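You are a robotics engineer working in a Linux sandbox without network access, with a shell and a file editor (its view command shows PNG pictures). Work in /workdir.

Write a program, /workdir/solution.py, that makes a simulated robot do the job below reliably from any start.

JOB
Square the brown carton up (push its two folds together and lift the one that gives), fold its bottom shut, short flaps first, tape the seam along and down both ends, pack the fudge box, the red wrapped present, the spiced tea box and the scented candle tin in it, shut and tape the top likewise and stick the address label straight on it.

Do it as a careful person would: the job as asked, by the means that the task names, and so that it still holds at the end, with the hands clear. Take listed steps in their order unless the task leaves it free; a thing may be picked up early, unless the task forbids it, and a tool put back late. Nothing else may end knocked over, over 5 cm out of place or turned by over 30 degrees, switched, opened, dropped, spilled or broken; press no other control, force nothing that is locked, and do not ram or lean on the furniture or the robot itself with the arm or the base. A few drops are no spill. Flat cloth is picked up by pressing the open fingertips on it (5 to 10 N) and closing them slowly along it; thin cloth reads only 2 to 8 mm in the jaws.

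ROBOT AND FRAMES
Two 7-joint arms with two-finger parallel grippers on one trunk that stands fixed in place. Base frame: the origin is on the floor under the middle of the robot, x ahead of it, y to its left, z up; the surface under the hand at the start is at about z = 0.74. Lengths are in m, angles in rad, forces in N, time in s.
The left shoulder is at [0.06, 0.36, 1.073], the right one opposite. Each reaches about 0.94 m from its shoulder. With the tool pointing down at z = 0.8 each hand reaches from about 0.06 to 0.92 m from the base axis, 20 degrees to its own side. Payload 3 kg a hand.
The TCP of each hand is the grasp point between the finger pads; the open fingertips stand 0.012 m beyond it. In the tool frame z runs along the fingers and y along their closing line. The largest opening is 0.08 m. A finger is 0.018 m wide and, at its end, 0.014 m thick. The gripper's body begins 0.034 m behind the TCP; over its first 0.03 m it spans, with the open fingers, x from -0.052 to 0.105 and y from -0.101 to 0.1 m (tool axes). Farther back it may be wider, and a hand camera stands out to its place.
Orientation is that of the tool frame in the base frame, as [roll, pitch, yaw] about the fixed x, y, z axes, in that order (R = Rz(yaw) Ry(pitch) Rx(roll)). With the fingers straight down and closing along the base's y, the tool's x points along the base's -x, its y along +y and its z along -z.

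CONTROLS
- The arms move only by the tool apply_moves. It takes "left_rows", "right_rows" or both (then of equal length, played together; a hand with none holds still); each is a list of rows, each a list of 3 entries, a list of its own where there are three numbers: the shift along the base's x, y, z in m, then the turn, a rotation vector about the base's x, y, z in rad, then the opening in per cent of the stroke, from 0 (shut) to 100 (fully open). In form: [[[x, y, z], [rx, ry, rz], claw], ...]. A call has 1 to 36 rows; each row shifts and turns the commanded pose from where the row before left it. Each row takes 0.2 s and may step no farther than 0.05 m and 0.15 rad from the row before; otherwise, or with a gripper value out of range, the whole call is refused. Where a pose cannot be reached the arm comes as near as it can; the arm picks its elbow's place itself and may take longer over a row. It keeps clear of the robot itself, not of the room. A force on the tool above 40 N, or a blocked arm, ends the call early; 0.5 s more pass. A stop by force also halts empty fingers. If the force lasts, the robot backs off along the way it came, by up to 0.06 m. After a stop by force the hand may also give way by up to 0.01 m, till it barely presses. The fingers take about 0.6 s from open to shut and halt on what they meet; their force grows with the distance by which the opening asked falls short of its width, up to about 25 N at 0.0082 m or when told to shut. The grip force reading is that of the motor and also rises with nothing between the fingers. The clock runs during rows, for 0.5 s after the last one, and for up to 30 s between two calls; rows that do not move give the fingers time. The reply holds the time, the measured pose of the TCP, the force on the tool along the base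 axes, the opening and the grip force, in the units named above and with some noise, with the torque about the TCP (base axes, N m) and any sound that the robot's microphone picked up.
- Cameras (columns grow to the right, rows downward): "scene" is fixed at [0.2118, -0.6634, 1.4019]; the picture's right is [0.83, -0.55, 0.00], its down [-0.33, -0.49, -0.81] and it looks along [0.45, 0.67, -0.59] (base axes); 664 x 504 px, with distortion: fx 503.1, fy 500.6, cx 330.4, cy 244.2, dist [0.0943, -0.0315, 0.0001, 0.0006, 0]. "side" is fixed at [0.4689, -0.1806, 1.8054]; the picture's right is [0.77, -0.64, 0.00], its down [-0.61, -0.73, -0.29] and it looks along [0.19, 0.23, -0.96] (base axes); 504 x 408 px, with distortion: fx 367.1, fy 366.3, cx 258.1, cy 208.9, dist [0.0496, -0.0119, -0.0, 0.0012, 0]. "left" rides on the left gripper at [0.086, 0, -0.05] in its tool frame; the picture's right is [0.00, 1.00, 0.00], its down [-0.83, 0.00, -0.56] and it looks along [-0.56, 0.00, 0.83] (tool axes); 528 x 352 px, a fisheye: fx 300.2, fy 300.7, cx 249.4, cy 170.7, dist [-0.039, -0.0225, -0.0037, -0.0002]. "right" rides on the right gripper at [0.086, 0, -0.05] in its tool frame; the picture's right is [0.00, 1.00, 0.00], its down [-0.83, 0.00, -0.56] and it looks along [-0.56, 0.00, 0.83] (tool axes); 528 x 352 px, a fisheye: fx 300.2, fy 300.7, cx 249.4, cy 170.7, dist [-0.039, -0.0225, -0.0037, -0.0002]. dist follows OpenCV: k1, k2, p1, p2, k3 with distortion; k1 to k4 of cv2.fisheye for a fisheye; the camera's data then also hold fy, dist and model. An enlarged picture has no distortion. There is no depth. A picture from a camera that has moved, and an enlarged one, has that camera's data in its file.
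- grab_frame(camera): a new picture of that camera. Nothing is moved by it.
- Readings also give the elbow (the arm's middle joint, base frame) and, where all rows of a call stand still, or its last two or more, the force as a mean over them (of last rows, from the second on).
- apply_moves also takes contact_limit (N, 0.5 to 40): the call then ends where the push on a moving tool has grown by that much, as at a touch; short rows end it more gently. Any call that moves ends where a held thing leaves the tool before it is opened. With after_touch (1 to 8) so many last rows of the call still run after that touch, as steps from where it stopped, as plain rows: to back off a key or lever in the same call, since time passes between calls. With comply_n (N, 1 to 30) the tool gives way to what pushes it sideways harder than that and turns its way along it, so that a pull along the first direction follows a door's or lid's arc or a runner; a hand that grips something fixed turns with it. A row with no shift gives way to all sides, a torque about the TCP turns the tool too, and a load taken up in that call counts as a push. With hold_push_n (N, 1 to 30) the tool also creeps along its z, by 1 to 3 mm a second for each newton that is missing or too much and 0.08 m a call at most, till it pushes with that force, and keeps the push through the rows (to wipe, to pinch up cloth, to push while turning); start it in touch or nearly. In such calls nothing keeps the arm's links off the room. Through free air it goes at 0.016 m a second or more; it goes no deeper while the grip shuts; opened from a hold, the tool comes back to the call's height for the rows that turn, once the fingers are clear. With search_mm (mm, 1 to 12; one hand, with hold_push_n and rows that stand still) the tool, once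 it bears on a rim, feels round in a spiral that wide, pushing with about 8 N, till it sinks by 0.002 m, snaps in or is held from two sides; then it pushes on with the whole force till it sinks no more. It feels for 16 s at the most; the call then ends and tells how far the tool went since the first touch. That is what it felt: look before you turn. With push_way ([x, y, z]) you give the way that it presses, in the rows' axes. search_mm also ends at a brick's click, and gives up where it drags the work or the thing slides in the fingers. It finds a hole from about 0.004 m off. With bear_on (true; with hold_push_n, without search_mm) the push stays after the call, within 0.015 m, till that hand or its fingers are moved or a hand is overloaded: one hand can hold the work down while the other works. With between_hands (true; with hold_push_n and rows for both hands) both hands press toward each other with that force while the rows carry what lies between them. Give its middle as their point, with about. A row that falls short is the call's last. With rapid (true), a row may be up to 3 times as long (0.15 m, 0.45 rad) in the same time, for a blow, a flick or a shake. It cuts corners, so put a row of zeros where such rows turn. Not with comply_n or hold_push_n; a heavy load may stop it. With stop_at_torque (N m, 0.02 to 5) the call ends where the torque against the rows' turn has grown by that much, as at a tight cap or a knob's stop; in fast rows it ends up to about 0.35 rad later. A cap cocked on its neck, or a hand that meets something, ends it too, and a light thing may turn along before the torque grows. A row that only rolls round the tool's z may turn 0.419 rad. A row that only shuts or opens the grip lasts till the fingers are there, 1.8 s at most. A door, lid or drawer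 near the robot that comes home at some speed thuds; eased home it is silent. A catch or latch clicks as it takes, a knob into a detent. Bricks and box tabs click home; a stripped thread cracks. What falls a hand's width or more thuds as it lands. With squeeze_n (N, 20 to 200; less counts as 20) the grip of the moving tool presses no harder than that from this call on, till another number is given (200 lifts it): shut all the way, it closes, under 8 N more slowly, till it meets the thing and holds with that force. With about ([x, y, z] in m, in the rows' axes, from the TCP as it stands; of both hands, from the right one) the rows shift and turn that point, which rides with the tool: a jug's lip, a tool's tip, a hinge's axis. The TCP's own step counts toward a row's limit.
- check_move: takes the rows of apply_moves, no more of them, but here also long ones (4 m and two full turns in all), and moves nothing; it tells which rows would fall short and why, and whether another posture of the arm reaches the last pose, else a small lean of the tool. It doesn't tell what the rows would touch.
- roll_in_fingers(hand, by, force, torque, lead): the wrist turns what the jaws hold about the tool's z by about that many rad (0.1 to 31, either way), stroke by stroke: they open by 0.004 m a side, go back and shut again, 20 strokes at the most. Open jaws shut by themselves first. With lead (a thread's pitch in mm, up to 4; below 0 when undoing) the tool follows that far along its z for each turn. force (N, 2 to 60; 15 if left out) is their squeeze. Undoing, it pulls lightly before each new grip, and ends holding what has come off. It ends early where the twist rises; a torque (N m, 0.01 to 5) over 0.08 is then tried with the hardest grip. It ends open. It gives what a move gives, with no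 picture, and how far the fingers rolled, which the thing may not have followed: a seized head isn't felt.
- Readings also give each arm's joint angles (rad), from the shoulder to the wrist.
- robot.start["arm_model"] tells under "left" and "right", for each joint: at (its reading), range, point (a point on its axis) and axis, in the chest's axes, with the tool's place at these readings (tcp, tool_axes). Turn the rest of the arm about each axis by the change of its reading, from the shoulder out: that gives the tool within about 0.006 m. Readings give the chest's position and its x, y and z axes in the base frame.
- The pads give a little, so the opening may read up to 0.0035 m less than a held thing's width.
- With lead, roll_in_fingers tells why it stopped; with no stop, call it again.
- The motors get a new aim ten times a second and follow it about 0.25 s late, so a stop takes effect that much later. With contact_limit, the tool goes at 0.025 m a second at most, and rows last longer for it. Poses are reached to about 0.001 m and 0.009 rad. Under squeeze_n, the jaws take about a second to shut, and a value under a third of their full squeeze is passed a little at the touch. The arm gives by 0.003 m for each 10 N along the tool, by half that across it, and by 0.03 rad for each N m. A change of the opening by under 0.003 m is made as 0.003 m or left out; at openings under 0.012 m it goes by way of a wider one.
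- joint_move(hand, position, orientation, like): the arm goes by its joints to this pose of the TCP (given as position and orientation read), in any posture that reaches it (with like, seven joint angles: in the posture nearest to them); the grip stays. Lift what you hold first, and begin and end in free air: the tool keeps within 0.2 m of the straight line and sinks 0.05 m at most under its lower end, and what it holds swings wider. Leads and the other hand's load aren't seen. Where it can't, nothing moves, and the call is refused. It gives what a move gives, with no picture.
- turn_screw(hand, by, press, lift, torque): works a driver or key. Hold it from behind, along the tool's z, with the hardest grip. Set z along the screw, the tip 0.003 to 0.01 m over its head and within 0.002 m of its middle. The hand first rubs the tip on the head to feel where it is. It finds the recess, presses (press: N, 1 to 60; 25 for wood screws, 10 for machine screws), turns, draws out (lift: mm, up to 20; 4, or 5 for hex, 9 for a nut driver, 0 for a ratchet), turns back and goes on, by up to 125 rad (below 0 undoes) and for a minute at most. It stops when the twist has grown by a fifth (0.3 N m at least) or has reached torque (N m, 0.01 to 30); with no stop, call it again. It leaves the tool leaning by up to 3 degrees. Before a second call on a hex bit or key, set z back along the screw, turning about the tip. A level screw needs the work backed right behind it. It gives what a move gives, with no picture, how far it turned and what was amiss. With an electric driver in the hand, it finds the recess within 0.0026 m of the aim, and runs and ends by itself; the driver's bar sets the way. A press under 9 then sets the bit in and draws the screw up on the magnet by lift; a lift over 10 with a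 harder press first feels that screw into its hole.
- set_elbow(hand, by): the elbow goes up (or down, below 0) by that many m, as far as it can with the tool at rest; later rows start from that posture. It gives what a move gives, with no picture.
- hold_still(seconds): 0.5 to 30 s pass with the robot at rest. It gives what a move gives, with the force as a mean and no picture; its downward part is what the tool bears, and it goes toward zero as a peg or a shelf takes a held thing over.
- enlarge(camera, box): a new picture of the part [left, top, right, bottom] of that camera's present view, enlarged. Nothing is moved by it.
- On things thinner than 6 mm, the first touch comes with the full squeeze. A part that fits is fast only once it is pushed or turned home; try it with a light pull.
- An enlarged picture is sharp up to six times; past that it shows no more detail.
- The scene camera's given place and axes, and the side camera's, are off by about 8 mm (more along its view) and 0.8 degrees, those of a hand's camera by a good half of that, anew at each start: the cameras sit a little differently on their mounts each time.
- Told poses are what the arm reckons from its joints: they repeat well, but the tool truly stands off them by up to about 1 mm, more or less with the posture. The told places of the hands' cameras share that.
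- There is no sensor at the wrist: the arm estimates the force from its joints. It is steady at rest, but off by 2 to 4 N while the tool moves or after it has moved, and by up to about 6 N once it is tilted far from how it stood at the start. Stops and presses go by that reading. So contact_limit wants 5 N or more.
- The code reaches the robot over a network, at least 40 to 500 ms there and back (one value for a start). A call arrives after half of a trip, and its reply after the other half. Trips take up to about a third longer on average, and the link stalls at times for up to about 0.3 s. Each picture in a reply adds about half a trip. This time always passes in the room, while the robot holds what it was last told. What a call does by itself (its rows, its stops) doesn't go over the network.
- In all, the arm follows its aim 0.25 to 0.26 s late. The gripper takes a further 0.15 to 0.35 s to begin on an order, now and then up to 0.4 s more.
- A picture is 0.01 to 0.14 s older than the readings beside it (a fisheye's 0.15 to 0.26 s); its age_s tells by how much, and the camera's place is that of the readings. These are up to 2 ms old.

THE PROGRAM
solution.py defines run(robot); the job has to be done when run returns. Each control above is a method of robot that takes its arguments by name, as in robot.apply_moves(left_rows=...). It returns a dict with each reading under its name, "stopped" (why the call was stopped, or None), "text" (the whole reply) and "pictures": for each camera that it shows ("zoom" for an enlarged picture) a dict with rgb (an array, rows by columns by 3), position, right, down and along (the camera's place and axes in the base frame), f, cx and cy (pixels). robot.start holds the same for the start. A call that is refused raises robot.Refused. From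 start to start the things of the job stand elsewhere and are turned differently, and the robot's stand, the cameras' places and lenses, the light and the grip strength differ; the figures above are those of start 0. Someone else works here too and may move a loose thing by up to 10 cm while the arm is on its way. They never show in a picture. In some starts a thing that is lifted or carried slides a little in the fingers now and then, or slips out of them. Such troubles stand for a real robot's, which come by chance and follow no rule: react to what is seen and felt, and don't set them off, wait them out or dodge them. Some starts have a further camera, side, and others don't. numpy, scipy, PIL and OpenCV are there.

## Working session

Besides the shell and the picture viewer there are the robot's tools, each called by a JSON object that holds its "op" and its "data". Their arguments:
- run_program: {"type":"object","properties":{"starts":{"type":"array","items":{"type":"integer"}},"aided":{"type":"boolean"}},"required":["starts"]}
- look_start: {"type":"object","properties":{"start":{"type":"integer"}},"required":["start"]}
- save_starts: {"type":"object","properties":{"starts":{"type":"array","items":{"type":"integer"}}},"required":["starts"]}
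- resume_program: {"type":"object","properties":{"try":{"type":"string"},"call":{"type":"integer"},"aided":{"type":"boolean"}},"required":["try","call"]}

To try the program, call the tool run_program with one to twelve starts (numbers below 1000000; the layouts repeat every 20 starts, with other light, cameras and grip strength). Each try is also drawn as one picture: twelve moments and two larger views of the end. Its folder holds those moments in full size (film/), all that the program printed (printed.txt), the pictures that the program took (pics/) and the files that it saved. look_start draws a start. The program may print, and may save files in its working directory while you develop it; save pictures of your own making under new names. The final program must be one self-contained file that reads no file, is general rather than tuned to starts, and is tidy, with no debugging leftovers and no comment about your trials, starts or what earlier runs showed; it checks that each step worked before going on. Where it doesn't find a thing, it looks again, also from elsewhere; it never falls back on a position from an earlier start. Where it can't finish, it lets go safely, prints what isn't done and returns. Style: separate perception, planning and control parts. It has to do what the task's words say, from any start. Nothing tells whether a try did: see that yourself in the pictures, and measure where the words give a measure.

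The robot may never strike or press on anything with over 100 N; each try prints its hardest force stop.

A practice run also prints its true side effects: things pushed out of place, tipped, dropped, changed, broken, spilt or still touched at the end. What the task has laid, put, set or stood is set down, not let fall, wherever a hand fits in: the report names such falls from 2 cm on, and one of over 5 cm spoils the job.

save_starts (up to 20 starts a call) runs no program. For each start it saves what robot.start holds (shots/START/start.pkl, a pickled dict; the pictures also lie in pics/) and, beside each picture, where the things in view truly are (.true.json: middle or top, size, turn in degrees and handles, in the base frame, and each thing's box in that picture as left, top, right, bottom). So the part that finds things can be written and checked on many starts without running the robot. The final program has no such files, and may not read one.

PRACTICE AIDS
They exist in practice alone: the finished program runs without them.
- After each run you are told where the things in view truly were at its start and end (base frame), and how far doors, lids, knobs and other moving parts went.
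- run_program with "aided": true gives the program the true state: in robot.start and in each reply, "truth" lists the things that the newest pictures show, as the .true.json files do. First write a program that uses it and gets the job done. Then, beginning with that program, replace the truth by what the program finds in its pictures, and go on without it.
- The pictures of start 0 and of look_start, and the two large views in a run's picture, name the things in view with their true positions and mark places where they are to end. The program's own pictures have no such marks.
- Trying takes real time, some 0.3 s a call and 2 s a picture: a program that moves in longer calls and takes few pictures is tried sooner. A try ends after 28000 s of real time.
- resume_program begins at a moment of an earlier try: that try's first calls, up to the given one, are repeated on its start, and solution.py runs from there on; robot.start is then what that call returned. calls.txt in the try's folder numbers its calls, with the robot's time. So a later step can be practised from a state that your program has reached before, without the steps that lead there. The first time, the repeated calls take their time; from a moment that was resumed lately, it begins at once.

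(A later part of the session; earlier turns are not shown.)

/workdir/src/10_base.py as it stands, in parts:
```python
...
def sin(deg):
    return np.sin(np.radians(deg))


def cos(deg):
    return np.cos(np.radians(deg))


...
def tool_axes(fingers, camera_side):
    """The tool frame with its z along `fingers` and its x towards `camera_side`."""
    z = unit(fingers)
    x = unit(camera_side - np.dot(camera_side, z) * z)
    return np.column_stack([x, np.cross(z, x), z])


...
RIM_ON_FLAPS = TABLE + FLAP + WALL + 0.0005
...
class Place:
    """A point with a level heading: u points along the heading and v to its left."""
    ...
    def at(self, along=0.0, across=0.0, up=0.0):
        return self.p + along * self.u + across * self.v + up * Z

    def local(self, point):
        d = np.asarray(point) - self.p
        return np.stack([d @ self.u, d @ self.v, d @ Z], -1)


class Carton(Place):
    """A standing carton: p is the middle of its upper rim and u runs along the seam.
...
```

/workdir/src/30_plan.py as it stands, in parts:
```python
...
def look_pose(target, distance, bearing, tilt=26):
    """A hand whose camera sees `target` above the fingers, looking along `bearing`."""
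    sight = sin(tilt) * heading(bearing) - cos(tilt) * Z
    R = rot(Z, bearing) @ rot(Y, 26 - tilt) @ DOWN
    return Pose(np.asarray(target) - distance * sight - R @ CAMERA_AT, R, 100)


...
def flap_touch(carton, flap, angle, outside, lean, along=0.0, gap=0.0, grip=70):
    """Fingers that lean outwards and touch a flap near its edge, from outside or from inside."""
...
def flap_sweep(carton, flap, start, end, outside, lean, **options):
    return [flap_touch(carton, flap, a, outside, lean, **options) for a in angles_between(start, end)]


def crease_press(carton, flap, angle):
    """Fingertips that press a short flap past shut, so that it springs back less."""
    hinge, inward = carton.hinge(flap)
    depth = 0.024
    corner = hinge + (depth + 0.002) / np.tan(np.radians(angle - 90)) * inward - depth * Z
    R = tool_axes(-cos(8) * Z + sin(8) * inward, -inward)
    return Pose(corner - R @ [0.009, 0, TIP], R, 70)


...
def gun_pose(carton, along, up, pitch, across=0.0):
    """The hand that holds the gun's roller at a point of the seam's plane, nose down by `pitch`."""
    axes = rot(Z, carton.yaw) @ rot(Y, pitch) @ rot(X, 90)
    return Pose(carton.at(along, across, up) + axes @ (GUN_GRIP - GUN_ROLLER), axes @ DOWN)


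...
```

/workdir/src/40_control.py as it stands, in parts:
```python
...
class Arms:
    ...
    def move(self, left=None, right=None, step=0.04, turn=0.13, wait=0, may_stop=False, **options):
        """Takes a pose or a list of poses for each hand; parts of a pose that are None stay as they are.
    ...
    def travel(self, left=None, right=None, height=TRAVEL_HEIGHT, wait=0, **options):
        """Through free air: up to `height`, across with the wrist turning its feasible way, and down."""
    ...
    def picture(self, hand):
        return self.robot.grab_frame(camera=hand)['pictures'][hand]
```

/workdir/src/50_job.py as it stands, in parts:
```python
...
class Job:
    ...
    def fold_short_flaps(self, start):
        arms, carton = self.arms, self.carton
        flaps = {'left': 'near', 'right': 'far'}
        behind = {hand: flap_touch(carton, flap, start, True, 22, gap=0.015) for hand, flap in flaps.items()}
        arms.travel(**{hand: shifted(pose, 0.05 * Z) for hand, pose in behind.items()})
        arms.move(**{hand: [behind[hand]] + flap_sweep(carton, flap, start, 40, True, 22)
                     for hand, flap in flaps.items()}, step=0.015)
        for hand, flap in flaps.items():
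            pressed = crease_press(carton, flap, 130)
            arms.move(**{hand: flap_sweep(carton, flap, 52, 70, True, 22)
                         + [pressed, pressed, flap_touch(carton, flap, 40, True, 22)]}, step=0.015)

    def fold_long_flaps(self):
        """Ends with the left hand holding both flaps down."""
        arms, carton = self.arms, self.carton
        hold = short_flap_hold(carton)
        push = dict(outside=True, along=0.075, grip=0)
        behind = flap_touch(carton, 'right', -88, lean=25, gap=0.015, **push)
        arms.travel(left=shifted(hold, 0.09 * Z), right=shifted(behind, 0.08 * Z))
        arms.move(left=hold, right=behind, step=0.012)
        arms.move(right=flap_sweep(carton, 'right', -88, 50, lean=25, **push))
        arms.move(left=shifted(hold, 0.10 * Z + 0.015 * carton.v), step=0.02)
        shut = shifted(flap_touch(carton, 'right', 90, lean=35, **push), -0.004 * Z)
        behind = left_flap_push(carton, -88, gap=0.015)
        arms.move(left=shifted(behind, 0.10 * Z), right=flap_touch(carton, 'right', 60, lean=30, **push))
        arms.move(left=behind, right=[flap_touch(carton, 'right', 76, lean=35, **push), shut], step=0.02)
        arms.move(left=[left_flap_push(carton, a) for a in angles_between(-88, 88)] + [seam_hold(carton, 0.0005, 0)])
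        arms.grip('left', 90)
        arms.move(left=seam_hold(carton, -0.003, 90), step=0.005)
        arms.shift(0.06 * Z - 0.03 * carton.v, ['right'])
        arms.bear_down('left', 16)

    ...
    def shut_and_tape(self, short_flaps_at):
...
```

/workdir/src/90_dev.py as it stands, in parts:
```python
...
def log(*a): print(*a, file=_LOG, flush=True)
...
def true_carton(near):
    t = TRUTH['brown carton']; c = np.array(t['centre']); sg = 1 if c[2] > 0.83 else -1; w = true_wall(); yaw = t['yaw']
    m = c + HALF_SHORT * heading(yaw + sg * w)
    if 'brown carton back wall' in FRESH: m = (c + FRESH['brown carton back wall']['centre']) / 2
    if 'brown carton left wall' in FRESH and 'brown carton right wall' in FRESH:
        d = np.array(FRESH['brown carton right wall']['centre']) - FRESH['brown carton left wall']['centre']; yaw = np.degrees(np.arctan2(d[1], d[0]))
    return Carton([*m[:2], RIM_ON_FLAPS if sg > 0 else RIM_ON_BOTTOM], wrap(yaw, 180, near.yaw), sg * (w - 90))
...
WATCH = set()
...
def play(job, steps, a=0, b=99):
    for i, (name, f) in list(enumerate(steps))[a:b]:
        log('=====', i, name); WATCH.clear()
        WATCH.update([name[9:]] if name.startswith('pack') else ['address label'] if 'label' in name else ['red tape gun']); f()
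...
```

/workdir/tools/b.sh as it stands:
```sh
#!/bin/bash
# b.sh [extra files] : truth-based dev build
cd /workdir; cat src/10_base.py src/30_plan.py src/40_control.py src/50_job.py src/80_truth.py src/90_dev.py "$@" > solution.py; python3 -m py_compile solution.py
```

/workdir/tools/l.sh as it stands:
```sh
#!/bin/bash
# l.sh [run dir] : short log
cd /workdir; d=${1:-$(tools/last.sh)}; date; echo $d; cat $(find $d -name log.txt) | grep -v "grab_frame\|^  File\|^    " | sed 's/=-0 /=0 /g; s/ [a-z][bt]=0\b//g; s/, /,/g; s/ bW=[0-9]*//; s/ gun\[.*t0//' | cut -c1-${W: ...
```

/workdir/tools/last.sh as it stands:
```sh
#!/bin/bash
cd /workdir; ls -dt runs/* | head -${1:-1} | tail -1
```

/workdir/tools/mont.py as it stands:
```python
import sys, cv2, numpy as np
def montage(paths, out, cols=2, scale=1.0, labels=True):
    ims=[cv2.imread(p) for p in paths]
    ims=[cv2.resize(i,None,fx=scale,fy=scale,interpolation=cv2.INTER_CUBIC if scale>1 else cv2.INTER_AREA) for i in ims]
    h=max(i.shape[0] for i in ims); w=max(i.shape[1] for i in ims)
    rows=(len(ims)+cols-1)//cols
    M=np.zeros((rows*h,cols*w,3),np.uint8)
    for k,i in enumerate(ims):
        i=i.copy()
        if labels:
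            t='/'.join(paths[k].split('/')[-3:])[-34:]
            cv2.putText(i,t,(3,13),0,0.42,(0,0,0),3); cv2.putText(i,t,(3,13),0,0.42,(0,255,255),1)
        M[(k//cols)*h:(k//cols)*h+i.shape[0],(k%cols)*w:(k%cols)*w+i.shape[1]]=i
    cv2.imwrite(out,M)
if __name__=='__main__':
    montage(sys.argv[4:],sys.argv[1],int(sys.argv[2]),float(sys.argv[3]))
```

```bash
cd /workdir; W=330 tools/l.sh
```

```text
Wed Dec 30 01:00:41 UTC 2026
runs/044_start0
47 t118 fold_short_flaps:570 L[1,0,0] o56.1 R[1,1,0] o56.1 | C[0.579,-0.011,0.866] y173.0 t90 bb=-63 fb=-63 lW=88 rW=88
48 t120 fold_short_flaps:571 L[-5,-1,2] o55.9 R[3,-2,2] o56.1 | C[0.575,-0.011,0.866] y175.0 t90 bb=-62 fb=-63 lW=88 lb=41 rW=88 rb=42
49 t124 fold_short_flaps:575 L[-1,0,-1] o56.1 R[0,0,1] o56.1 | C[0.558,-0.008,0.866] y175.0 t90 bb=-62 fb=-63 lW=88 lb=26 rW=88 rb=60
50 t128 fold_short_flaps:575 L[-1,1,0] o56.1 R[-1,0,1] o56.1 | C[0.587,-0.009,0.866] y173.0 t90 bb=-62 fb=-63 lW=87 lb=66 rW=87 rb=60
51 t133 look:490 L[-1,-1,1] o80.0 R[0,0,0] o80.0 | C[0.587,-0.009,0.866] y173.0 t90 bb=-62 bt=1 fb=-63 ft=1 lW=87 lb=66 rW=87 rb=60
54 t137 fold_long_flaps:584 L[0,-1,1] o13.2 R[-2,-1,1] o0.0 | C[0.587,-0.009,0.866] y173.0 t90 bb=-62 fb=-63 ft=1 lW=87 lb=66 rW=87 rb=60
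55 t138 fold_long_flaps:584 L[0,-1,2] o0.0 R[-3,-1,2] o0.0 | C[0.587,-0.009,0.866] y173.0 t90 bb=-62 fb=-63 ft=1 lW=87 lb=66 rW=87 rb=60
56 t140 fold_long_flaps:585 L[-3,1,10] o0.0 R[-1,-2,1] o0.0 | C[0.587,-0.01,0.866] y173.0 t90 bb=-62 bt=1 fb=-79 lW=88 lb=91 rW=88 rb=92
57 t144 fold_long_flaps:586 L[-1,2,9] o0.0 R[-1,-5,2] o0.0 | C[0.588,-0.009,0.866] y173.0 t90 bb=50 bt=1 fb=-79 ft=1 lW=88 lb=91 rW=88 rb=92
58 t146 fold_long_flaps:587 L[1,0,-1] o0.0 R[0,-2,3] o0.0 | C[0.588,-0.008,0.866] y173.0 t90 bb=50 fb=-63 ft=2 lW=88 lb=85 rW=88 rb=89
59 t150 fold_long_flaps:590 L[1,0,1] o0.0 R[0,-3,5] o0.0 | C[0.588,-0.005,0.866] y174.0 t90 bb=56 bt=1 fb=-63 lW=87 lb=86 rW=87 rb=89
60 t152 fold_long_flaps:591 L[-1,1,4] o0.0 R[-2,-4,17] o0.0 | C[0.588,-0.002,0.866] y174.0 t90 bb=90 fb=-67 ft=4 lW=87 lb=90 rW=87 rb=90
61 t156 fold_long_flaps:592 L[1,3,3] o0.0 R[-2,-5,17] o0.0 | C[0.583,-0.005,0.866] y177.0 t90 bb=90 fb=90 lW=87 lb=90 rW=87 rb=90
62 t158 fold_long_flaps:593 L[-1,-4,5] o71.8 R[0,0,16] o0.0 | C[0.584,-0.002,0.866] y176.0 t90 bb=90 fb=87 lW=88 lb=90 rW=88 rb=90
63 t160 fold_long_flaps:594 L[-2,-3,7] o71.8 R[1,-1,16] o0.0 | C[0.584,-0.002,0.866] y176.0 t90 bb=90 fb=90 lW=88 lb=90 rW=88 rb=90
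64 t161 fold_long_flaps:595 L[-2,0,10] o71.8 R[-1,-1,0] o0.0 | C[0.584,-0.002,0.866] y176.0 t90 bb=89 bt=-2 fb=89 lW=88 lb=90 rW=88 rb=90
65 t164 fold_long_flaps:596 L[-2,-1,18] o71.8 R[-1,-1,1] o0.0 | C[0.584,-0.002,0.866] y176.0 t90 bb=90 bt=-2 fb=90 lW=88 lb=90 rW=88 rb=90
66 t168 look:490 L[-1,-2,16] o71.8 R[-1,1,1] o80.0 | C[0.584,-0.002,0.866] y176.0 t90 bb=90 bt=-2 fb=90 ft=4 lb=90 rW=88 rb=90
Traceback (most recent call last):
KeyError: 'red tape gun'
```

```bash
cd /workdir; tail -22 runs/044_start0/log.txt | cut -c1-300 | head -8; ls runs/044_start0/pics; python3 tools/mont.py view/a.png 3 0.9 $(ls runs/044_start0/pics/*.png | grep -v /000_ | tail -3)
```

```text
64 t161 fold_long_flaps:595 L[-2, 0, 10] o71.8 R[-1, -1, 0] o0.0 | C[0.584, -0.002, 0.866] y176.0 t90 bW=92 bb=89 bt=-2 fb=89 lW=88 lb=90 rW=88 rb=90 rt=0
65 t164 fold_long_flaps:596 L[-2, -1, 18] o71.8 R[-1, -1, 1] o0.0 | C[0.584, -0.002, 0.866] y176.0 t90 bW=92 bb=90 bt=-2 fb=90 lW=88 lb=90 rW=88 rb=90 rt=0
66 t168 look:490 L[-1, -2, 16] o71.8 R[-1, 1, 1] o80.0 | C[0.584, -0.002, 0.866] y176.0 t90 bW=92 bb=90 bt=-2 fb=90 ft=4 lb=90 rW=88 rb=90 rt=0
67 grab_frame right ['look:491', 'take_gun:602'] C[0.584, -0.002, 0.866] y176.0 t90 bW=92 bb=90 bt=-2 fb=90 ft=4 lb=90 rW=88 rb=90 rt=0
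Traceback (most recent call last):
  File "solution.py", line 788, in run
    try: main(job, steps)
         ~~~~^^^^^^^^^^^^
075_left.json
075_left.png
076_right.json
076_right.png
094_right.json
094_right.png
```

View /workdir/view/a.png

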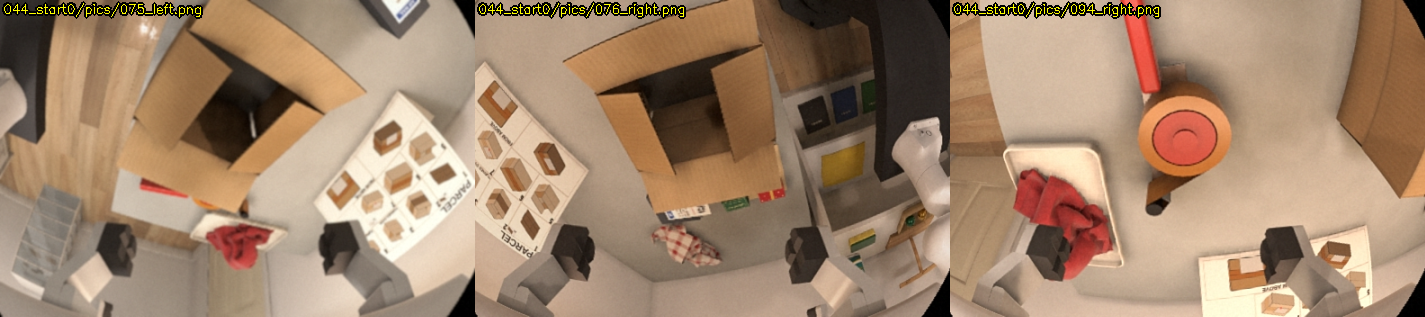

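```bash
cd /workdir; python3 - <<'E'
s=open('src/50_job.py').read()
old=s[s.index("        arms.move(**{hand: [behind[hand]] + flap_sweep(carton, flap, start, 40, True, 22)"):s.index("    def fold_long_flaps")]
new='''        arms.move(**{hand: [behind[hand]] + flap_sweep(carton, flap, start, 70, True, 22)
                     + [crease_press(carton, flap, 125)] for hand, flap in flaps.items()}, step=0.015, wait=1)
        arms.move(**{hand: flap_touch(carton, flap, 40, True, 22) for hand, flap in flaps.items()}, step=0.02)

'''
s=s.replace(old,new); open('src/50_job.py','w').write(s)
s=open('src/30_plan.py').read()
s=s.replace("R = tool_axes(-cos(8) * Z + sin(8) * inward, -inward)","R = tool_axes(-cos(16) * Z + sin(16) * inward, -inward)")
open('src/30_plan.py','w').write(s)
E
cat > dev/t1.py <<'E'
CALL0=46
TRUTH['red tape gun']=dict(centre=[0.648,-0.417,0.769],yaw=10)
def main(job,steps):
    job.carton=true_carton(Place((0,0,0),-8)); WATCH.add('red tape gun')
    job.shut_and_tape(0); play(job,steps,4)
E
tools/b.sh dev/t1.py
```

```text
(no output)
```

{"op": "resume_program", "data": {"try": "043_start0", "call": 46, "aided": true}}

```text
start 0: the program ran to its end; ended at 287 s after 62 calls; force stops 0; side effects: parcel left top is still touched; parcel right top is still touched; picture: runs/045_start0/film.png
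truly, at the start (base frame, m): brown carton middle [0.653, -0.055, 0.742], turned -70.0 degrees; fudge box middle [0.62, 0.207, 0.761], turned -6.0 degrees; brown carton inside top [0.611, -0.07, 0.818], turned -70.0 degrees; red wrapped present middle [0.528, 0.307, 0.763], turned -4.0 degrees; spiced tea box middle [0.628, 0.299, 0.765], turned -1.0 degrees; scented candle tin middle [0.522, 0.213, 0.764], turned -94.0 degrees; address label middle [0.736, 0.219, 0.815], turned -101.0 degrees; brown carton back bottom flap middle [0.622, -0.226, 0.751], turned to 0.0 degrees (shut 90.0, open 0.0); brown carton front bottom flap middle [0.57, -0.086, 0.742], turned to 0.0 degrees (shut 90.0, open 0.0); brown carton right bottom flap middle [0.638, -0.258, 0.744], turned to -0.0 degrees (shut 90.0, open 0.0); brown carton left bottom flap middle [0.561, -0.052, 0.748], turned to 0.0 degrees (shut 90.0, open 0.0); plywood mat middle [0.575, 0.256, 0.743], turned -94.0 degrees; brown carton back wall middle [0.705, -0.195, 0.751], turned to 178.0 degrees (shut 90.0, open 0.0); brown carton right wall middle [0.718, -0.228, 0.744], turned to 2.0 degrees (shut 90.0, open 0.0); brown carton left wall middle [0.641, -0.022, 0.748], turned to 2.0 degrees (shut 90.0, open 0.0); red tape gun middle [0.648, -0.417, 0.769], turned 10.0 degrees
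truly, at the end (base frame, m): brown carton middle [0.575, -0.003, 0.792], turned 2.0 degrees; fudge box middle [0.62, 0.207, 0.761], turned -6.0 degrees; brown carton inside top [0.578, -0.08, 0.748], turned 2.0 degrees; red wrapped present middle [0.528, 0.307, 0.763], turned -4.0 degrees; spiced tea box middle [0.628, 0.299, 0.765], turned -1.0 degrees; scented candle tin middle [0.522, 0.213, 0.764], turned -94.0 degrees; address label middle [0.736, 0.219, 0.815], turned -101.0 degrees; brown carton left top flap middle [0.432, -0.087, 0.85], turned to -73.4 degrees (shut 90.0, open 0.0); brown carton right top flap middle [0.728, -0.072, 0.852], turned to -71.1 degrees (shut 90.0, open 0.0); brown carton left wall middle [0.469, -0.084, 0.792], turned to 87.9 degrees (shut 90.0, open 0.0); brown carton right wall middle [0.692, -0.075, 0.792], turned to 87.9 degrees (shut 90.0, open 0.0); brown carton left bottom flap middle [0.507, -0.081, 0.746], turned to 89.9 degrees (shut 90.0, open 0.0); brown carton right bottom flap middle [0.654, -0.078, 0.746], turned to 89.9 degrees (shut 90.0, open 0.0); brown carton front top flap middle [0.573, 0.031, 0.861], turned to -62.6 degrees (shut 90.0, open 0.0); brown carton back top flap middle [0.587, -0.19, 0.861], turned to -62.4 degrees (shut 90.0, open 0.0); brown carton back wall middle [0.586, -0.156, 0.792], turned to 92.1 degrees (shut 90.0, open 0.0)
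truly, parts that move: brown carton back bottom flap turns from 90 (shut) to 0 (open) degrees: 0 at the start, -62.6 to 90.3 on the way, 90.2 at the end; brown carton front bottom flap turns from 90 (shut) to 0 (open) degrees: 0 at the start, -79 to 90.3 on the way, 90.2 at the end; brown carton right bottom flap turns from 90 (shut) to 0 (open) degrees: -0 at the start, -0 to 123.3 on the way, 89.9 at the end; brown carton left bottom flap turns from 90 (shut) to 0 (open) degrees: 0 at the start, 0 to 124 on the way, 89.9 at the end; brown carton back wall turns from 90 (shut) to 0 (open) degrees: 178 at the start, 91.3 to 178 on the way, 92.1 at the end; brown carton right wall turns from 90 (shut) to 0 (open) degrees: 2 at the start, 2 to 88.7 on the way, 87.9 at the end; brown carton left wall turns from 90 (shut) to 0 (open) degrees: 2 at the start, 2 to 88.7 on the way, 87.9 at the end; brown carton right top flap turns from 90 (shut) to 0 (open) degrees: 0.1 at the start, -71.1 to 0.1 on the way, -71.1 at the end
<run_path>.Trouble: a move was stopped: out of reach
```

```bash
cd /workdir; W=260 tools/l.sh
```

```text
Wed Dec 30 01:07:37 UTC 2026
runs/045_start0
47 t118 fold_short_flaps:570 L[1,0,0] o56.1 R[1,1,0] o56.1 | C[0.579,-0.011,0.866] y173.0 t90 bb=-63 fb=-63 lW=88 rW=88
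48 t122 fold_short_flaps:571 L[1,0,4] o56.1 R[-2,0,2] o56.1 | C[0.577,-0.009,0.866] y175.0 t90 bb=-62 fb=-63 lW=88 lb=124 rW=88 rb=123
49 t123 fold_short_flaps:573 L[-1,-1,-1] o56.1 R[-1,0,0] o56.1 | C[0.575,-0.009,0.866] y175.0 t90 bb=-62 fb=-63 lW=89 lb=65 rW=89 rb=64
50 t129 look:490 L[-2,-1,2] o80.0 R[-2,0,2] o80.0 | C[0.575,-0.009,0.866] y175.0 t90 bb=-62 fb=-63 ft=1 lW=89 lb=65 rW=89 rb=64
53 t132 fold_long_flaps:581 L[0,-1,1] o16.0 R[-1,0,1] o0.0 | C[0.575,-0.009,0.866] y175.0 t90 bb=-62 fb=-63 ft=1 lW=89 lb=65 rW=89 rb=64
54 t135 fold_long_flaps:582 L[0,-1,9] o0.0 R[-2,-2,1] o0.0 | C[0.575,-0.009,0.866] y175.0 t90 bb=-62 fb=-79 ft=1 lW=89 lb=90 rW=89 rb=92
55 t138 fold_long_flaps:583 L[-2,2,8] o0.0 R[0,-5,3] o0.0 | C[0.575,-0.007,0.866] y175.0 t90 bb=50 fb=-79 ft=2 lW=89 lb=91 rW=89 rb=92
56 t141 fold_long_flaps:584 L[-1,0,1] o0.0 R[-1,-3,5] o0.0 | C[0.575,-0.007,0.866] y175.0 t90 bb=50 fb=-63 ft=2 lW=89 lb=86 rW=89 rb=88
57 t145 fold_long_flaps:587 L[2,0,1] o0.0 R[-1,-3,4] o0.0 | C[0.575,-0.004,0.866] y176.0 t90 bb=56 fb=-63 lW=88 lb=86 rW=88 rb=88
58 t147 fold_long_flaps:588 L[0,0,2] o0.0 R[-3,-4,18] o0.0 | C[0.576,-0.001,0.866] y176.0 t90 bb=90 bt=-2 fb=-66 ft=4 lW=88 lb=90 rb=90
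59 t151 fold_long_flaps:589 L[0,2,4] o0.0 R[-3,-4,18] o0.0 | C[0.572,-0.004,0.866] y179.0 t90 bb=90 fb=89 lW=88 lb=90 rW=88 rb=90
60 t153 fold_long_flaps:590 L[0,-3,6] o71.4 R[-1,-2,18] o0.0 | C[0.572,-0.002,0.866] y179.0 t90 bb=90 fb=86 lW=88 lb=90 rW=88 rb=90
61 t154 fold_long_flaps:591 L[-1,0,8] o71.4 R[-1,-2,18] o0.0 | C[0.572,-0.002,0.866] y179.0 t90 bb=90 fb=89 lW=88 lb=90 rW=88 rb=90
62 t156 fold_long_flaps:592 L[-2,0,10] o71.6 R[-1,0,1] o0.0 | C[0.572,-0.003,0.866] y179.0 t90 bb=88 bt=-3 fb=88 lW=88 lb=90 rW=88 rb=90
63 t158 fold_long_flaps:593 L[-4,0,16] o71.4 R[-1,0,2] o0.0 | C[0.572,-0.003,0.866] y179.0 t90 bb=90 bt=-2 fb=90 lW=88 lb=90 rW=88 rb=90
64 t163 look:490 L[-1,-1,15] o71.4 R[-2,0,1] o80.0 | C[0.572,-0.003,0.866] y179.0 t90 bb=90 bt=-2 fb=90 ft=4 lb=90 rW=88 rb=90
65 t164 look:490 L[-1,0,15] o71.4 R[-2,0,2] o80.0 | C[0.572,-0.003,0.866] y179.0 t90 bb=90 bt=-2 fb=90 ft=4 lb=90 rW=88 rb=90
67 t167 take_gun:602 L[-4,1,16] o71.4 R[1,1,2] o44.1 | C[0.572,-0.003,0.866] y179.0 t90 bb=90 bt=-2 fb=90 lb=90 rW=88 rb=90
68 t168 take_gun:603 L[-2,0,16] o71.4 R[-1,0,1] o44.1 | C[0.572,-0.003,0.866] y179.0 t90 bb=90 bt=-2 fb=90 lb=90 rW=88 rb=90
69 t170 take_gun:604 L[-2,0,16] o71.4 R[-2,0,4] o22.1 | C[0.572,-0.003,0.866] y179.0 t90 bb=90 bt=-2 fb=90 lb=90 rW=88 rb=90
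70 t173 take_gun:605 L[-2,0,17] o71.4 R[1,0,-4] o22.1 | C[0.572,-0.003,0.866] y179.0 t90 bb=90 bt=-2 fb=90 lb=90 rW=88 rb=90 gun[0.648,-0.417,0.968] y10.0 t1
71 t179 tape:615 L[-2,-1,17] o71.4 R[-1,-3,-2] o22.1 | C[0.572,-0.003,0.866] y179.0 t90 bb=90 bt=-2 fb=90 lb=90 rW=88 rb=90 gun[0.79,-0.105,1.017] y173.0 t90
72 t180 tape:616 L[-2,0,16] o71.4 R[1,-2,0] o22.1 | C[0.572,-0.003,0.866] y179.0 t90 bb=90 bt=-2 fb=90 lb=90 rW=88 rb=90 gun[0.78,-0.105,1.002] y175.0 t90
73 t184 tape:618 L[-3,0,17] o71.4 R[3,-2,-2] o22.3 | C[0.572,-0.003,0.866] y179.0 t90 bb=90 bt=-2 fb=90 lb=90 rW=88 rb=90 gun[0.762,-0.104,1.003] y174.0 t90
74 t191 tape:619 L[-2,0,16] o71.4 R[0,-2,6] o22.1 | C[0.572,-0.003,0.866] y179.0 t90 bb=90 bt=-2 fb=90 lb=90 rW=88 rb=90 gun[0.659,-0.095,1.067] y176.0 t90 heard: rip,rip,rip
75 t195 tape:620 L[1,0,3] o47.9 R[0,-1,6] o22.1 | C[0.572,-0.005,0.866] y179.0 t90 bb=90 fb=90 ft=3 lW=88 lb=90 rW=88 rb=90 gun[0.659,-0.095,1.066] y176.0 t90
76 t196 tape:621 L[1,0,3] o47.9 R[-1,-1,6] o22.1 | C[0.572,-0.005,0.866] y179.0 t90 bb=90 fb=90 ft=3 lW=88 lb=90 rW=88 rb=90 gun[0.659,-0.095,1.066] y176.0 t90
77 t197 tape:622 L[0,-1,5] o47.9 R[0,-1,6] o22.1 | C[0.572,-0.005,0.866] y179.0 t90 bb=90 fb=90 ft=2 lW=88 lb=90 rW=88 rb=90 gun[0.659,-0.095,1.066] y176.0 t90
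78 t200 tape:623 L[-2,-1,14] o47.9 R[0,-1,5] o22.1 | C[0.572,-0.005,0.866] y179.0 t90 bb=90 fb=90 ft=2 lW=88 lb=90 rW=88 rb=90 gun[0.658,-0.095,1.066] y176.0 t90
79 t208 tape:624 L[-2,-2,14] o47.9 R[-1,-3,-2] o22.1 | C[0.572,-0.006,0.866] y179.0 t90 bb=90 fb=90 ft=2 lW=88 lb=90 rW=88 rb=90 gun[0.357,-0.067,0.988] y-5.0 t90 heard: rip,rip,rip
80 t210 tape:624 L[-2,-2,14] o47.9 R[0,-3,-2] o22.1 | C[0.572,-0.006,0.866] y179.0 t90 bb=90 fb=90 ft=2 lW=88 lb=90 rW=88 rb=90 gun[0.356,-0.067,0.964] y-5.0 t90
81 t213 tape:625 L[6,-2,14] o46.6 R[-9,-2,3] o22.3 | C[0.579,-0.002,0.866] y-176.0 t90 bb=90 fb=90 ft=1 lW=88 lb=90 rW=88 rb=90 gun[0.405,-0.071,0.99] y-4.0 t90
82 t215 tape:626 L[4,-1,14] o46.8 R[-2,-1,0] o22.3 | C[0.578,-0.002,0.866] y-176.0 t90 bb=90 fb=90 ft=1 lW=88 lb=90 rW=88 rb=90 gun[0.375,-0.069,0.992] y-4.0 t90 heard: snap
83 t218 tape:627 L[1,1,1] o47.9 R[-4,-2,1] o22.3 | C[0.578,-0.001,0.866] y-176.0 t90 bb=90 fb=90 ft=1 lb=90 rW=88 rb=90 gun[0.375,-0.069,0.992] y-4.0 t90
84 t219 tape:627 L[0,0,0] o47.9 R[-3,-2,0] o22.3 | C[0.578,-0.001,0.866] y-176.0 t90 bb=90 fb=90 ft=1 lb=90 rW=88 rb=90 gun[0.375,-0.069,0.992] y-4.0 t90
85 t226 put_gun_back:609 L[0,0,0] o47.9 R[0,0,-2] o22.1 | C[0.578,-0.001,0.866] y-176.0 t90 bb=90 gun[0.647,-0.417,0.788] y10.0 t8
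86 t228 put_gun_back:610 L[1,-1,1] o47.9 R[0,-1,-2] o22.1 | C[0.578,-0.001,0.866] y-176.0 t90 bb=90
87 t229 put_gun_back:611 L[0,-2,1] o47.9 R[-1,-1,-1] o48.1 | C[0.578,-0.001,0.866] y-176.0 t90 bb=90
88 t234 look:490 L[1,-1,2] o79.8 R[-2,1,0] o80.0 | C[0.578,-0.001,0.866] y-176.0 t90 bb=90 fb=90 ft=1 lW=88 lb=90 rW=88 rb=90
===== 4 turn the carton over
91 t242 turn_over:646 L[2,-1,5] o63.8 R[-1,-2,2] o64.0 | C[0.578,-0.001,0.866] y-176.0 t90 bb=90 fb=90 ft=1 lW=88 lb=90 rW=88 rb=90
92 t243 turn_over:646 L[2,-2,5] o63.8 R[-1,-3,2] o64.0 | C[0.578,-0.001,0.866] y-176.0 t90 bb=90 fb=90 ft=1 lW=88 lb=90 rW=88 rb=90
93 t244 turn_over:647 L[3,-2,3] o63.8 R[0,-2,2] o64.0 | C[0.578,-0.001,0.866] y-176.0 t90 bb=90 fb=90 ft=1 lW=88 lb=90 rW=88 rb=90
94 t246 turn_over:648 L[0,7,6] o64.0 R[-2,-12,2] o64.0 | C[0.579,-0.001,0.866] y-176.0 t90 bb=90 fb=90 ft=1 lW=88 lb=90 rW=88 rb=90
95 t249 turn_over:649 L[1,6,4] o64.0 R[-1,-10,1] o64.0 | C[0.579,-0.001,0.98] y-176.0 t90 bb=90 fb=90 ft=1 lW=88 lb=90 rW=88 rb=90
96 t255 turn_over:651 L[1,6,5] o64.0 R[-1,-10,2] o64.0 | C[0.573,-0.002,0.899] y4.0 t90 bb=90 fb=90 ft=1 lW=88 lb=90 rW=88 rb=90
97 t257 turn_over:652 L[1,8,4] o64.0 R[-2,-10,1] o64.0 | C[0.573,-0.003,0.812] y4.0 t89 bb=90 fb=90 ft=1 lb=90 rb=90
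98 t259 turn_over:653 L[1,9,3] o64.0 R[0,-13,1] o64.0 | C[0.573,-0.003,0.793] y4.0 t90 bb=90 fb=90 ft=1 lb=90 rb=90
99 t260 turn_over:654 L[1,-3,4] o63.8 R[-2,-3,3] o64.0 | C[0.572,-0.002,0.792] y4.0 t90 bb=90 fb=90 ft=1 lb=90 rb=90
100 t262 turn_over:655 L[2,-2,3] o63.8 R[-1,-1,3] o64.0 | C[0.572,-0.002,0.792] y4.0 t90 bb=90 fb=90 ft=1 lW=88 rW=88
===== 5 open the top
101 t267 look:490 L[-1,-1,0] o79.8 R[-1,0,1] o80.0 | C[0.572,-0.002,0.792] y4.0 t90 bb=90 fb=90 ft=1 lW=88 rW=88
102 t268 look:490 L[-1,-1,1] o79.8 R[-1,-1,0] o80.0 | C[0.572,-0.002,0.792] y4.0 t90 bb=90 fb=90 ft=1 lW=88 rW=88
105 t274 spread:562 L[0,0,2] o56.1 R[0,-2,1] o56.1 | C[0.572,-0.002,0.792] y4.0 t90 bb=90 fb=90 ft=1 lW=88 rW=88
106 t279 spread:563 L[-1,0,1] o56.1 R[0,-1,1] o56.1 | C[0.571,-0.002,0.792] y4.0 t90 bb=90 bt=-62 fb=90 ft=-63 lW=88 rW=88
107 t284 spread:562 L[-1,0,1] o56.1 R[0,-1,0] o56.1 | C[0.571,-0.002,0.792] y4.0 t90 bt=-62 ft=-63 lW=88 lb=90 rW=88 rb=90
108 t287 spread:563 L[3,-1,4] o55.9 R[-3,-1,2] o56.1 | C[0.575,-0.003,0.792] y2.0 t90 bt=-62 ft=-63 lW=88 lb=90 lt=-73 rW=88 rb=90 rt=-71 right hand out of reach,approached as far as the arm can: row 8 (row 8: the arm would meet the other arm; short by 0.003 m
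Traceback (most recent call last):
<run_path>.Trouble: a move was stopped: out of reach
```

```bash
cd /workdir; ls runs/045_start0/pics; python3 tools/mont.py view/a.png 3 1.0 $(ls runs/045_start0/pics/*.png | grep -v /000_ | tail -5)
```

```text
074_left.json
074_left.png
075_right.json
075_right.png
093_right.json
093_right.png
121_left.json
121_left.png
122_right.json
122_right.png
137_left.json
137_left.png
138_right.json
138_right.png
```

View /workdir/view/a.png

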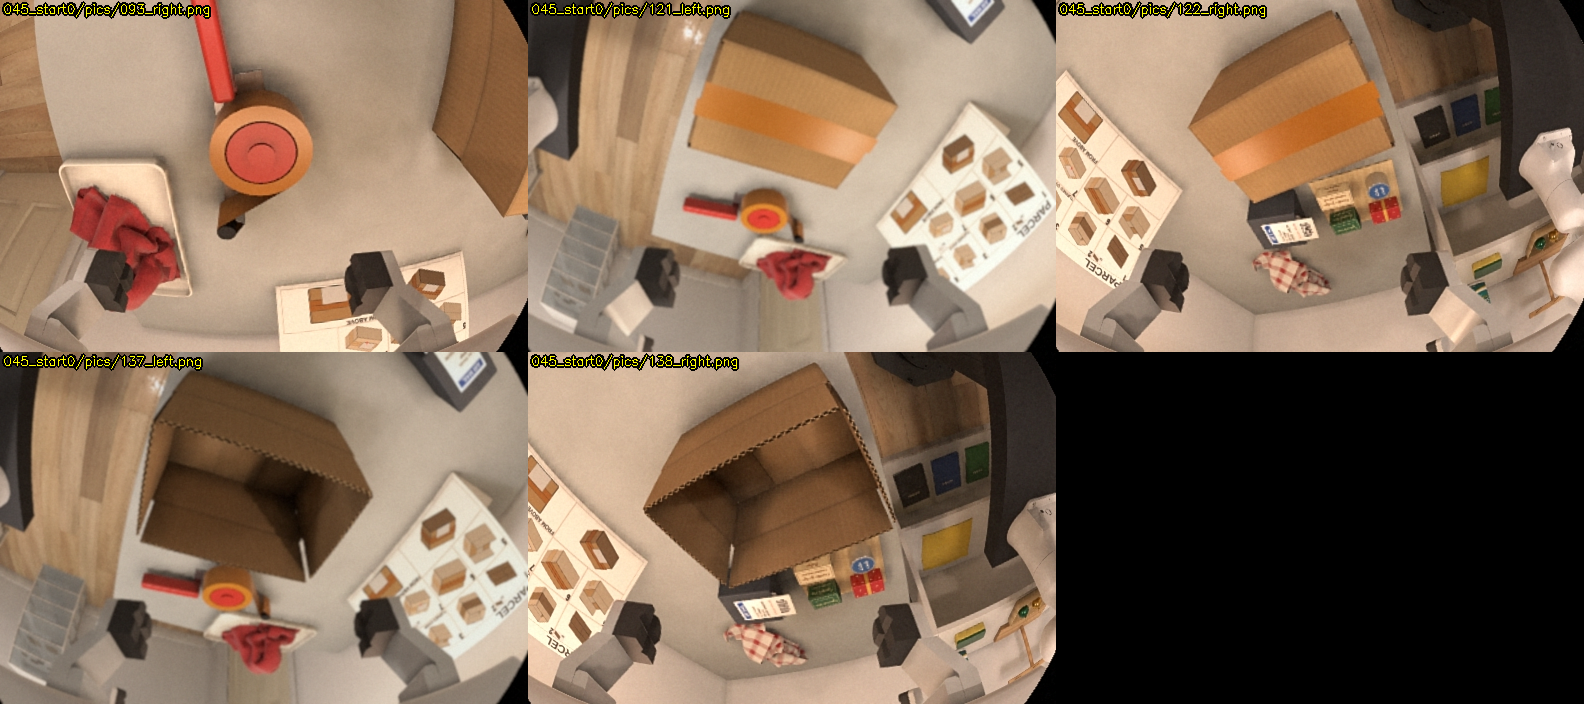

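View /workdir/runs/045_start0/film.png

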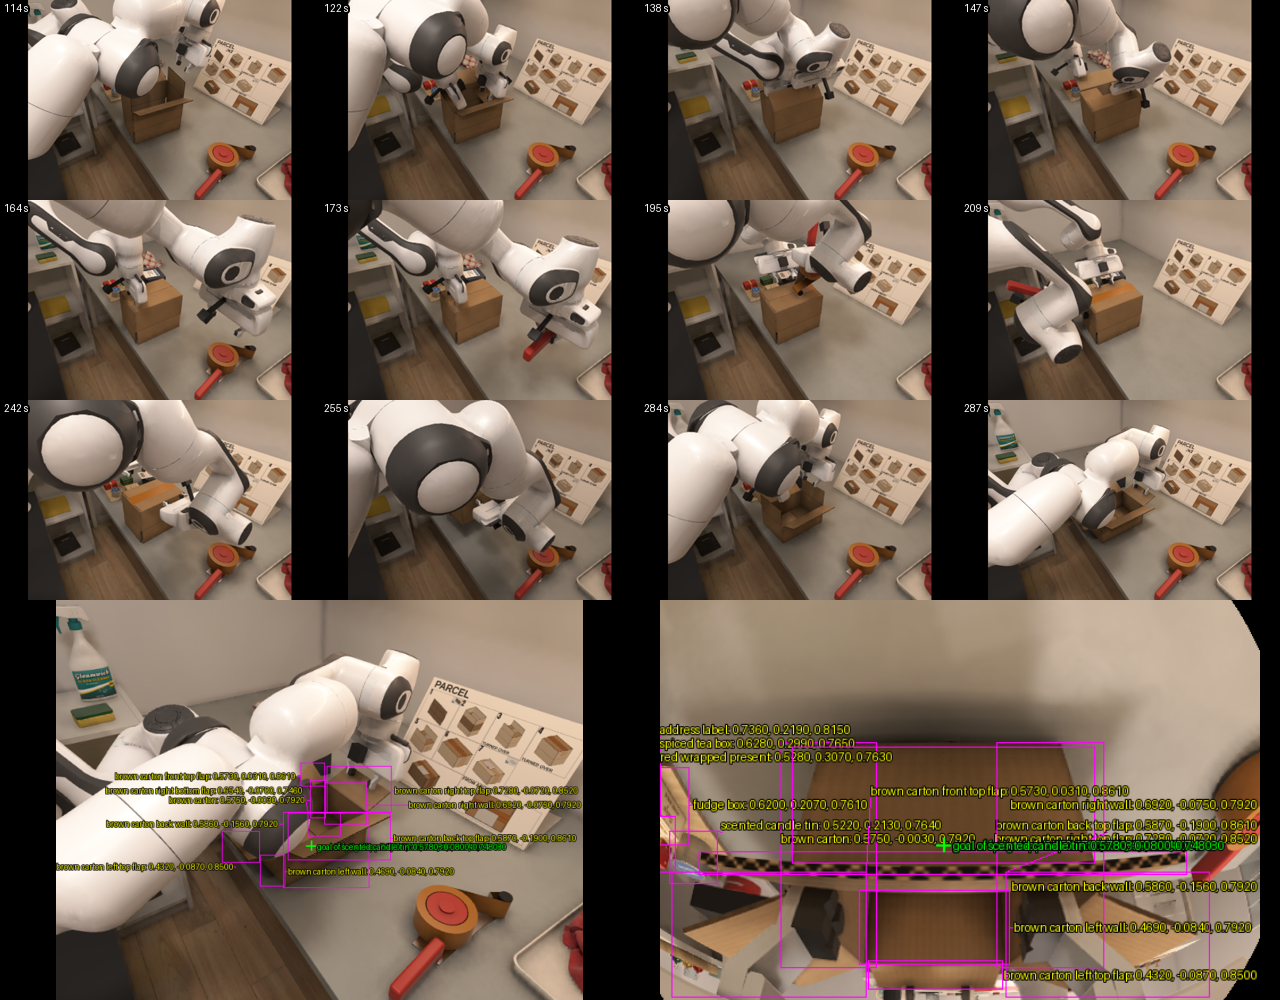

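```bash
cd /workdir; grep -l snap runs/*/log.txt runs/*/printed.txt; for f in $(grep -l snap runs/0[0-4]*/log.txt | head -5); do echo $f; grep -B7 -A1 snap $f | cut -c1-260; done
```

```text
runs/029_start9/log.txt
runs/045_start0/log.txt
runs/029_start9/log.txt
  NOTE 12 ['heard: rip']
12 (-0.124, -0.01, 35) Fr [-4.6, -1.8, -1.0] T [-0.04, 0.67, -0.34] o 0.022 Fl [-0.8, 0.2, 14.3]
    C[0.641, -0.04, 0.866] yaw154.0 tilt90 bW=92.6 bb=90.3 fb=90.3 ft=2.7 lW=87.4 lb=90.0 rW=87.4 rb=90.0
13 (-0.124, -0.05, 35) Fr [-2.9, 0.3, -0.5] T [-0.04, 0.96, -0.09] o 0.022 Fl [-0.7, 0.2, 14.3]
    C[0.641, -0.04, 0.866] yaw154.0 tilt90 bW=92.6 bb=90.3 fb=90.3 ft=2.7 lW=87.4 lb=90.0 rW=87.4 rb=90.0
15 (-0.124, -0.05, 45) Fr [-7.2, 0.4, -3.2] T [0.22, 0.83, -0.6] o 0.0221 Fl [-0.4, 0.2, 14.2]
    C[0.641, -0.04, 0.866] yaw154.0 tilt90 bW=92.6 bb=90.3 fb=90.3 ft=2.8 lW=87.4 lb=90.0 rW=87.4 rb=90.0
  NOTE 16 ['heard: snap']
16 (-0.1244, -0.05, 52) Fr [-9.0, 2.1, -2.4] T [0.33, 1.04, -0.87] o 0.0221 Fl [0.2, -0.3, 14.0]
runs/045_start0/log.txt
75 t195 tape:620 L[1, 0, 3] o47.9 R[0, -1, 6] o22.1 | C[0.572, -0.005, 0.866] y179.0 t90 bW=92 bb=90 fb=90 ft=3 lW=88 lb=90 rW=88 rb=90 gun[0.659, -0.095, 1.066] y176.0 t90
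76 t196 tape:621 L[1, 0, 3] o47.9 R[-1, -1, 6] o22.1 | C[0.572, -0.005, 0.866] y179.0 t90 bW=92 bb=90 fb=90 ft=3 lW=88 lb=90 rW=88 rb=90 gun[0.659, -0.095, 1.066] y176.0 t90
77 t197 tape:622 L[0, -1, 5] o47.9 R[0, -1, 6] o22.1 | C[0.572, -0.005, 0.866] y179.0 t90 bW=92 bb=90 fb=90 ft=2 lW=88 lb=90 rW=88 rb=90 gun[0.659, -0.095, 1.066] y176.0 t90
78 t200 tape:623 L[-2, -1, 14] o47.9 R[0, -1, 5] o22.1 | C[0.572, -0.005, 0.866] y179.0 t90 bW=92 bb=90 fb=90 ft=2 lW=88 lb=90 rW=88 rb=90 gun[0.658, -0.095, 1.066] y176.0 t90
79 t208 tape:624 L[-2, -2, 14] o47.9 R[-1, -3, -2] o22.1 | C[0.572, -0.006, 0.866] y179.0 t90 bW=92 bb=90 fb=90 ft=2 lW=88 lb=90 rW=88 rb=90 gun[0.357, -0.067, 0.988] y-5.0 t90 heard: rip, rip, rip
80 t210 tape:624 L[-2, -2, 14] o47.9 R[0, -3, -2] o22.1 | C[0.572, -0.006, 0.866] y179.0 t90 bW=92 bb=90 fb=90 ft=2 lW=88 lb=90 rW=88 rb=90 gun[0.356, -0.067, 0.964] y-5.0 t90
81 t213 tape:625 L[6, -2, 14] o46.6 R[-9, -2, 3] o22.3 | C[0.579, -0.002, 0.866] y-176.0 t90 bW=92 bb=90 fb=90 ft=1 lW=88 lb=90 rW=88 rb=90 gun[0.405, -0.071, 0.99] y-4.0 t90
82 t215 tape:626 L[4, -1, 14] o46.8 R[-2, -1, 0] o22.3 | C[0.578, -0.002, 0.866] y-176.0 t90 bW=92 bb=90 fb=90 ft=1 lW=88 lb=90 rW=88 rb=90 gun[0.375, -0.069, 0.992] y-4.0 t90 heard: snap
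83 t218 tape:627 L[1, 1, 1] o47.9 R[-4, -2, 1] o22.3 | C[0.578, -0.001, 0.866] y-176.0 t90 bW=92 bb=90 fb=90 ft=1 lb=90 rW=88 rb=90 rt=0 gun[0.375, -0.069, 0.992] y-4.0 t90
```

```bash
cd /workdir; cat > dev/t1.py <<'E'
CALL0=80
TRUTH['red tape gun']=dict(centre=[0.648,-0.417,0.769],yaw=10)
def main(job,steps):
    a=job.arms; WATCH.add('red tape gun'); a.aim['right']=a.aim['right']._replace(grip=0); a.aim['left']=a.aim['left']._replace(grip=60)
    c=Carton((0.5817-0.004,-0.0855,RIM_ON_FLAPS),-5)
    log(true_carton(c).p, c.local(a.aim['right'].p), c.local(gun_pose(c,-0.124,-0.074,35).p))
    a.robot.enlarge(camera='right',box=[130,0,400,180])
    for m in [(-0.124,-0.074,40),(-0.124,-0.074,44),(-0.126,-0.074,48),(-0.129,-0.074,53),(-0.132,-0.074,58),(-0.136,-0.074,63),(-0.141,-0.074,63),(-0.147,-0.074,63),(-0.155,-0.074,63),(-0.17,-0.074,63)]:
        log(m); a.move(right=gun_pose(c,*m),step=0.005,turn=0.07,wait=2)
        if m[2] in (44,58): a.picture('right')
    a.picture('right')
    a.move(right=gun_pose(c,-0.19,0.0,63,-0.06))
    a.travel(left=look_pose(c.at(-0.11,0,-0.04),0.25,-50,55),height=1.0,wait=1); a.picture('left')
E
tools/b.sh dev/t1.py
```

```text
(no output)
```

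{"op": "resume_program", "data": {"try": "045_start0", "call": 80, "aided": true}}

```text
start 0: the program ran to its end; ended at 240 s after 18 calls; force stops 0; side effects: tape gun is still touched; picture: runs/046_start0/film.png
truly, at the start (base frame, m): brown carton middle [0.653, -0.055, 0.742], turned -70.0 degrees; fudge box middle [0.62, 0.207, 0.761], turned -6.0 degrees; brown carton inside top [0.611, -0.07, 0.818], turned -70.0 degrees; red wrapped present middle [0.528, 0.307, 0.763], turned -4.0 degrees; spiced tea box middle [0.628, 0.299, 0.765], turned -1.0 degrees; scented candle tin middle [0.522, 0.213, 0.764], turned -94.0 degrees; address label middle [0.736, 0.219, 0.815], turned -101.0 degrees; brown carton back bottom flap middle [0.622, -0.226, 0.751], turned to 0.0 degrees (shut 90.0, open 0.0); brown carton front bottom flap middle [0.57, -0.086, 0.742], turned to 0.0 degrees (shut 90.0, open 0.0); brown carton right bottom flap middle [0.638, -0.258, 0.744], turned to -0.0 degrees (shut 90.0, open 0.0); brown carton left bottom flap middle [0.561, -0.052, 0.748], turned to 0.0 degrees (shut 90.0, open 0.0); plywood mat middle [0.575, 0.256, 0.743], turned -94.0 degrees; brown carton back wall middle [0.705, -0.195, 0.751], turned to 178.0 degrees (shut 90.0, open 0.0); brown carton right wall middle [0.718, -0.228, 0.744], turned to 2.0 degrees (shut 90.0, open 0.0); brown carton left wall middle [0.641, -0.022, 0.748], turned to 2.0 degrees (shut 90.0, open 0.0); red tape gun middle [0.648, -0.417, 0.769], turned 10.0 degrees
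truly, at the end (base frame, m): brown carton middle [0.578, -0.003, 0.866], turned -178.0 degrees; fudge box middle [0.62, 0.207, 0.761], turned -6.0 degrees; brown carton inside top [0.58, -0.08, 0.911], turned -178.0 degrees; red wrapped present middle [0.528, 0.307, 0.763], turned -4.0 degrees; spiced tea box middle [0.628, 0.299, 0.765], turned -1.0 degrees; scented candle tin middle [0.522, 0.213, 0.764], turned -94.0 degrees; address label middle [0.736, 0.219, 0.815], turned -101.0 degrees; red tape gun middle [0.364, -0.125, 1.065], turned 1.0 degrees; brown carton right bottom flap middle [0.504, -0.084, 0.913], turned to 90.0 degrees (shut 90.0, open 0.0); brown carton right wall middle [0.466, -0.083, 0.866], turned to 88.0 degrees (shut 90.0, open 0.0); brown carton front bottom flap middle [0.579, -0.042, 0.917], turned to 90.3 degrees (shut 90.0, open 0.0); brown carton back bottom flap middle [0.576, -0.119, 0.917], turned to 90.3 degrees (shut 90.0, open 0.0); brown carton right top flap middle [0.466, -0.083, 0.782], turned to 0.1 degrees (shut 90.0, open 0.0); brown carton left bottom flap middle [0.651, -0.077, 0.913], turned to 90.0 degrees (shut 90.0, open 0.0); brown carton back wall middle [0.578, -0.157, 0.866], turned to 92.0 degrees (shut 90.0, open 0.0); brown carton front top flap middle [0.578, -0.004, 0.778], turned to 1.0 degrees (shut 90.0, open 0.0)
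truly, parts that move: brown carton back bottom flap turns from 90 (shut) to 0 (open) degrees: 0 at the start, -62.6 to 90.3 on the way, 90.3 at the end; brown carton front bottom flap turns from 90 (shut) to 0 (open) degrees: 0 at the start, -79 to 90.3 on the way, 90.3 at the end; brown carton right bottom flap turns from 90 (shut) to 0 (open) degrees: -0 at the start, -0 to 123.3 on the way, 90 at the end; brown carton left bottom flap turns from 90 (shut) to 0 (open) degrees: 0 at the start, 0 to 124 on the way, 90 at the end; brown carton back wall turns from 90 (shut) to 0 (open) degrees: 178 at the start, 91.3 to 178 on the way, 92 at the end; brown carton right wall turns from 90 (shut) to 0 (open) degrees: 2 at the start, 2 to 88.7 on the way, 88 at the end; brown carton left wall turns from 90 (shut) to 0 (open) degrees: 2 at the start, 2 to 88.7 on the way, 88 at the end; brown carton right top flap turns from 90 (shut) to 0 (open) degrees: 0.1 at the start, 0.1 to 0.1 on the way, 0.1 at the end
```

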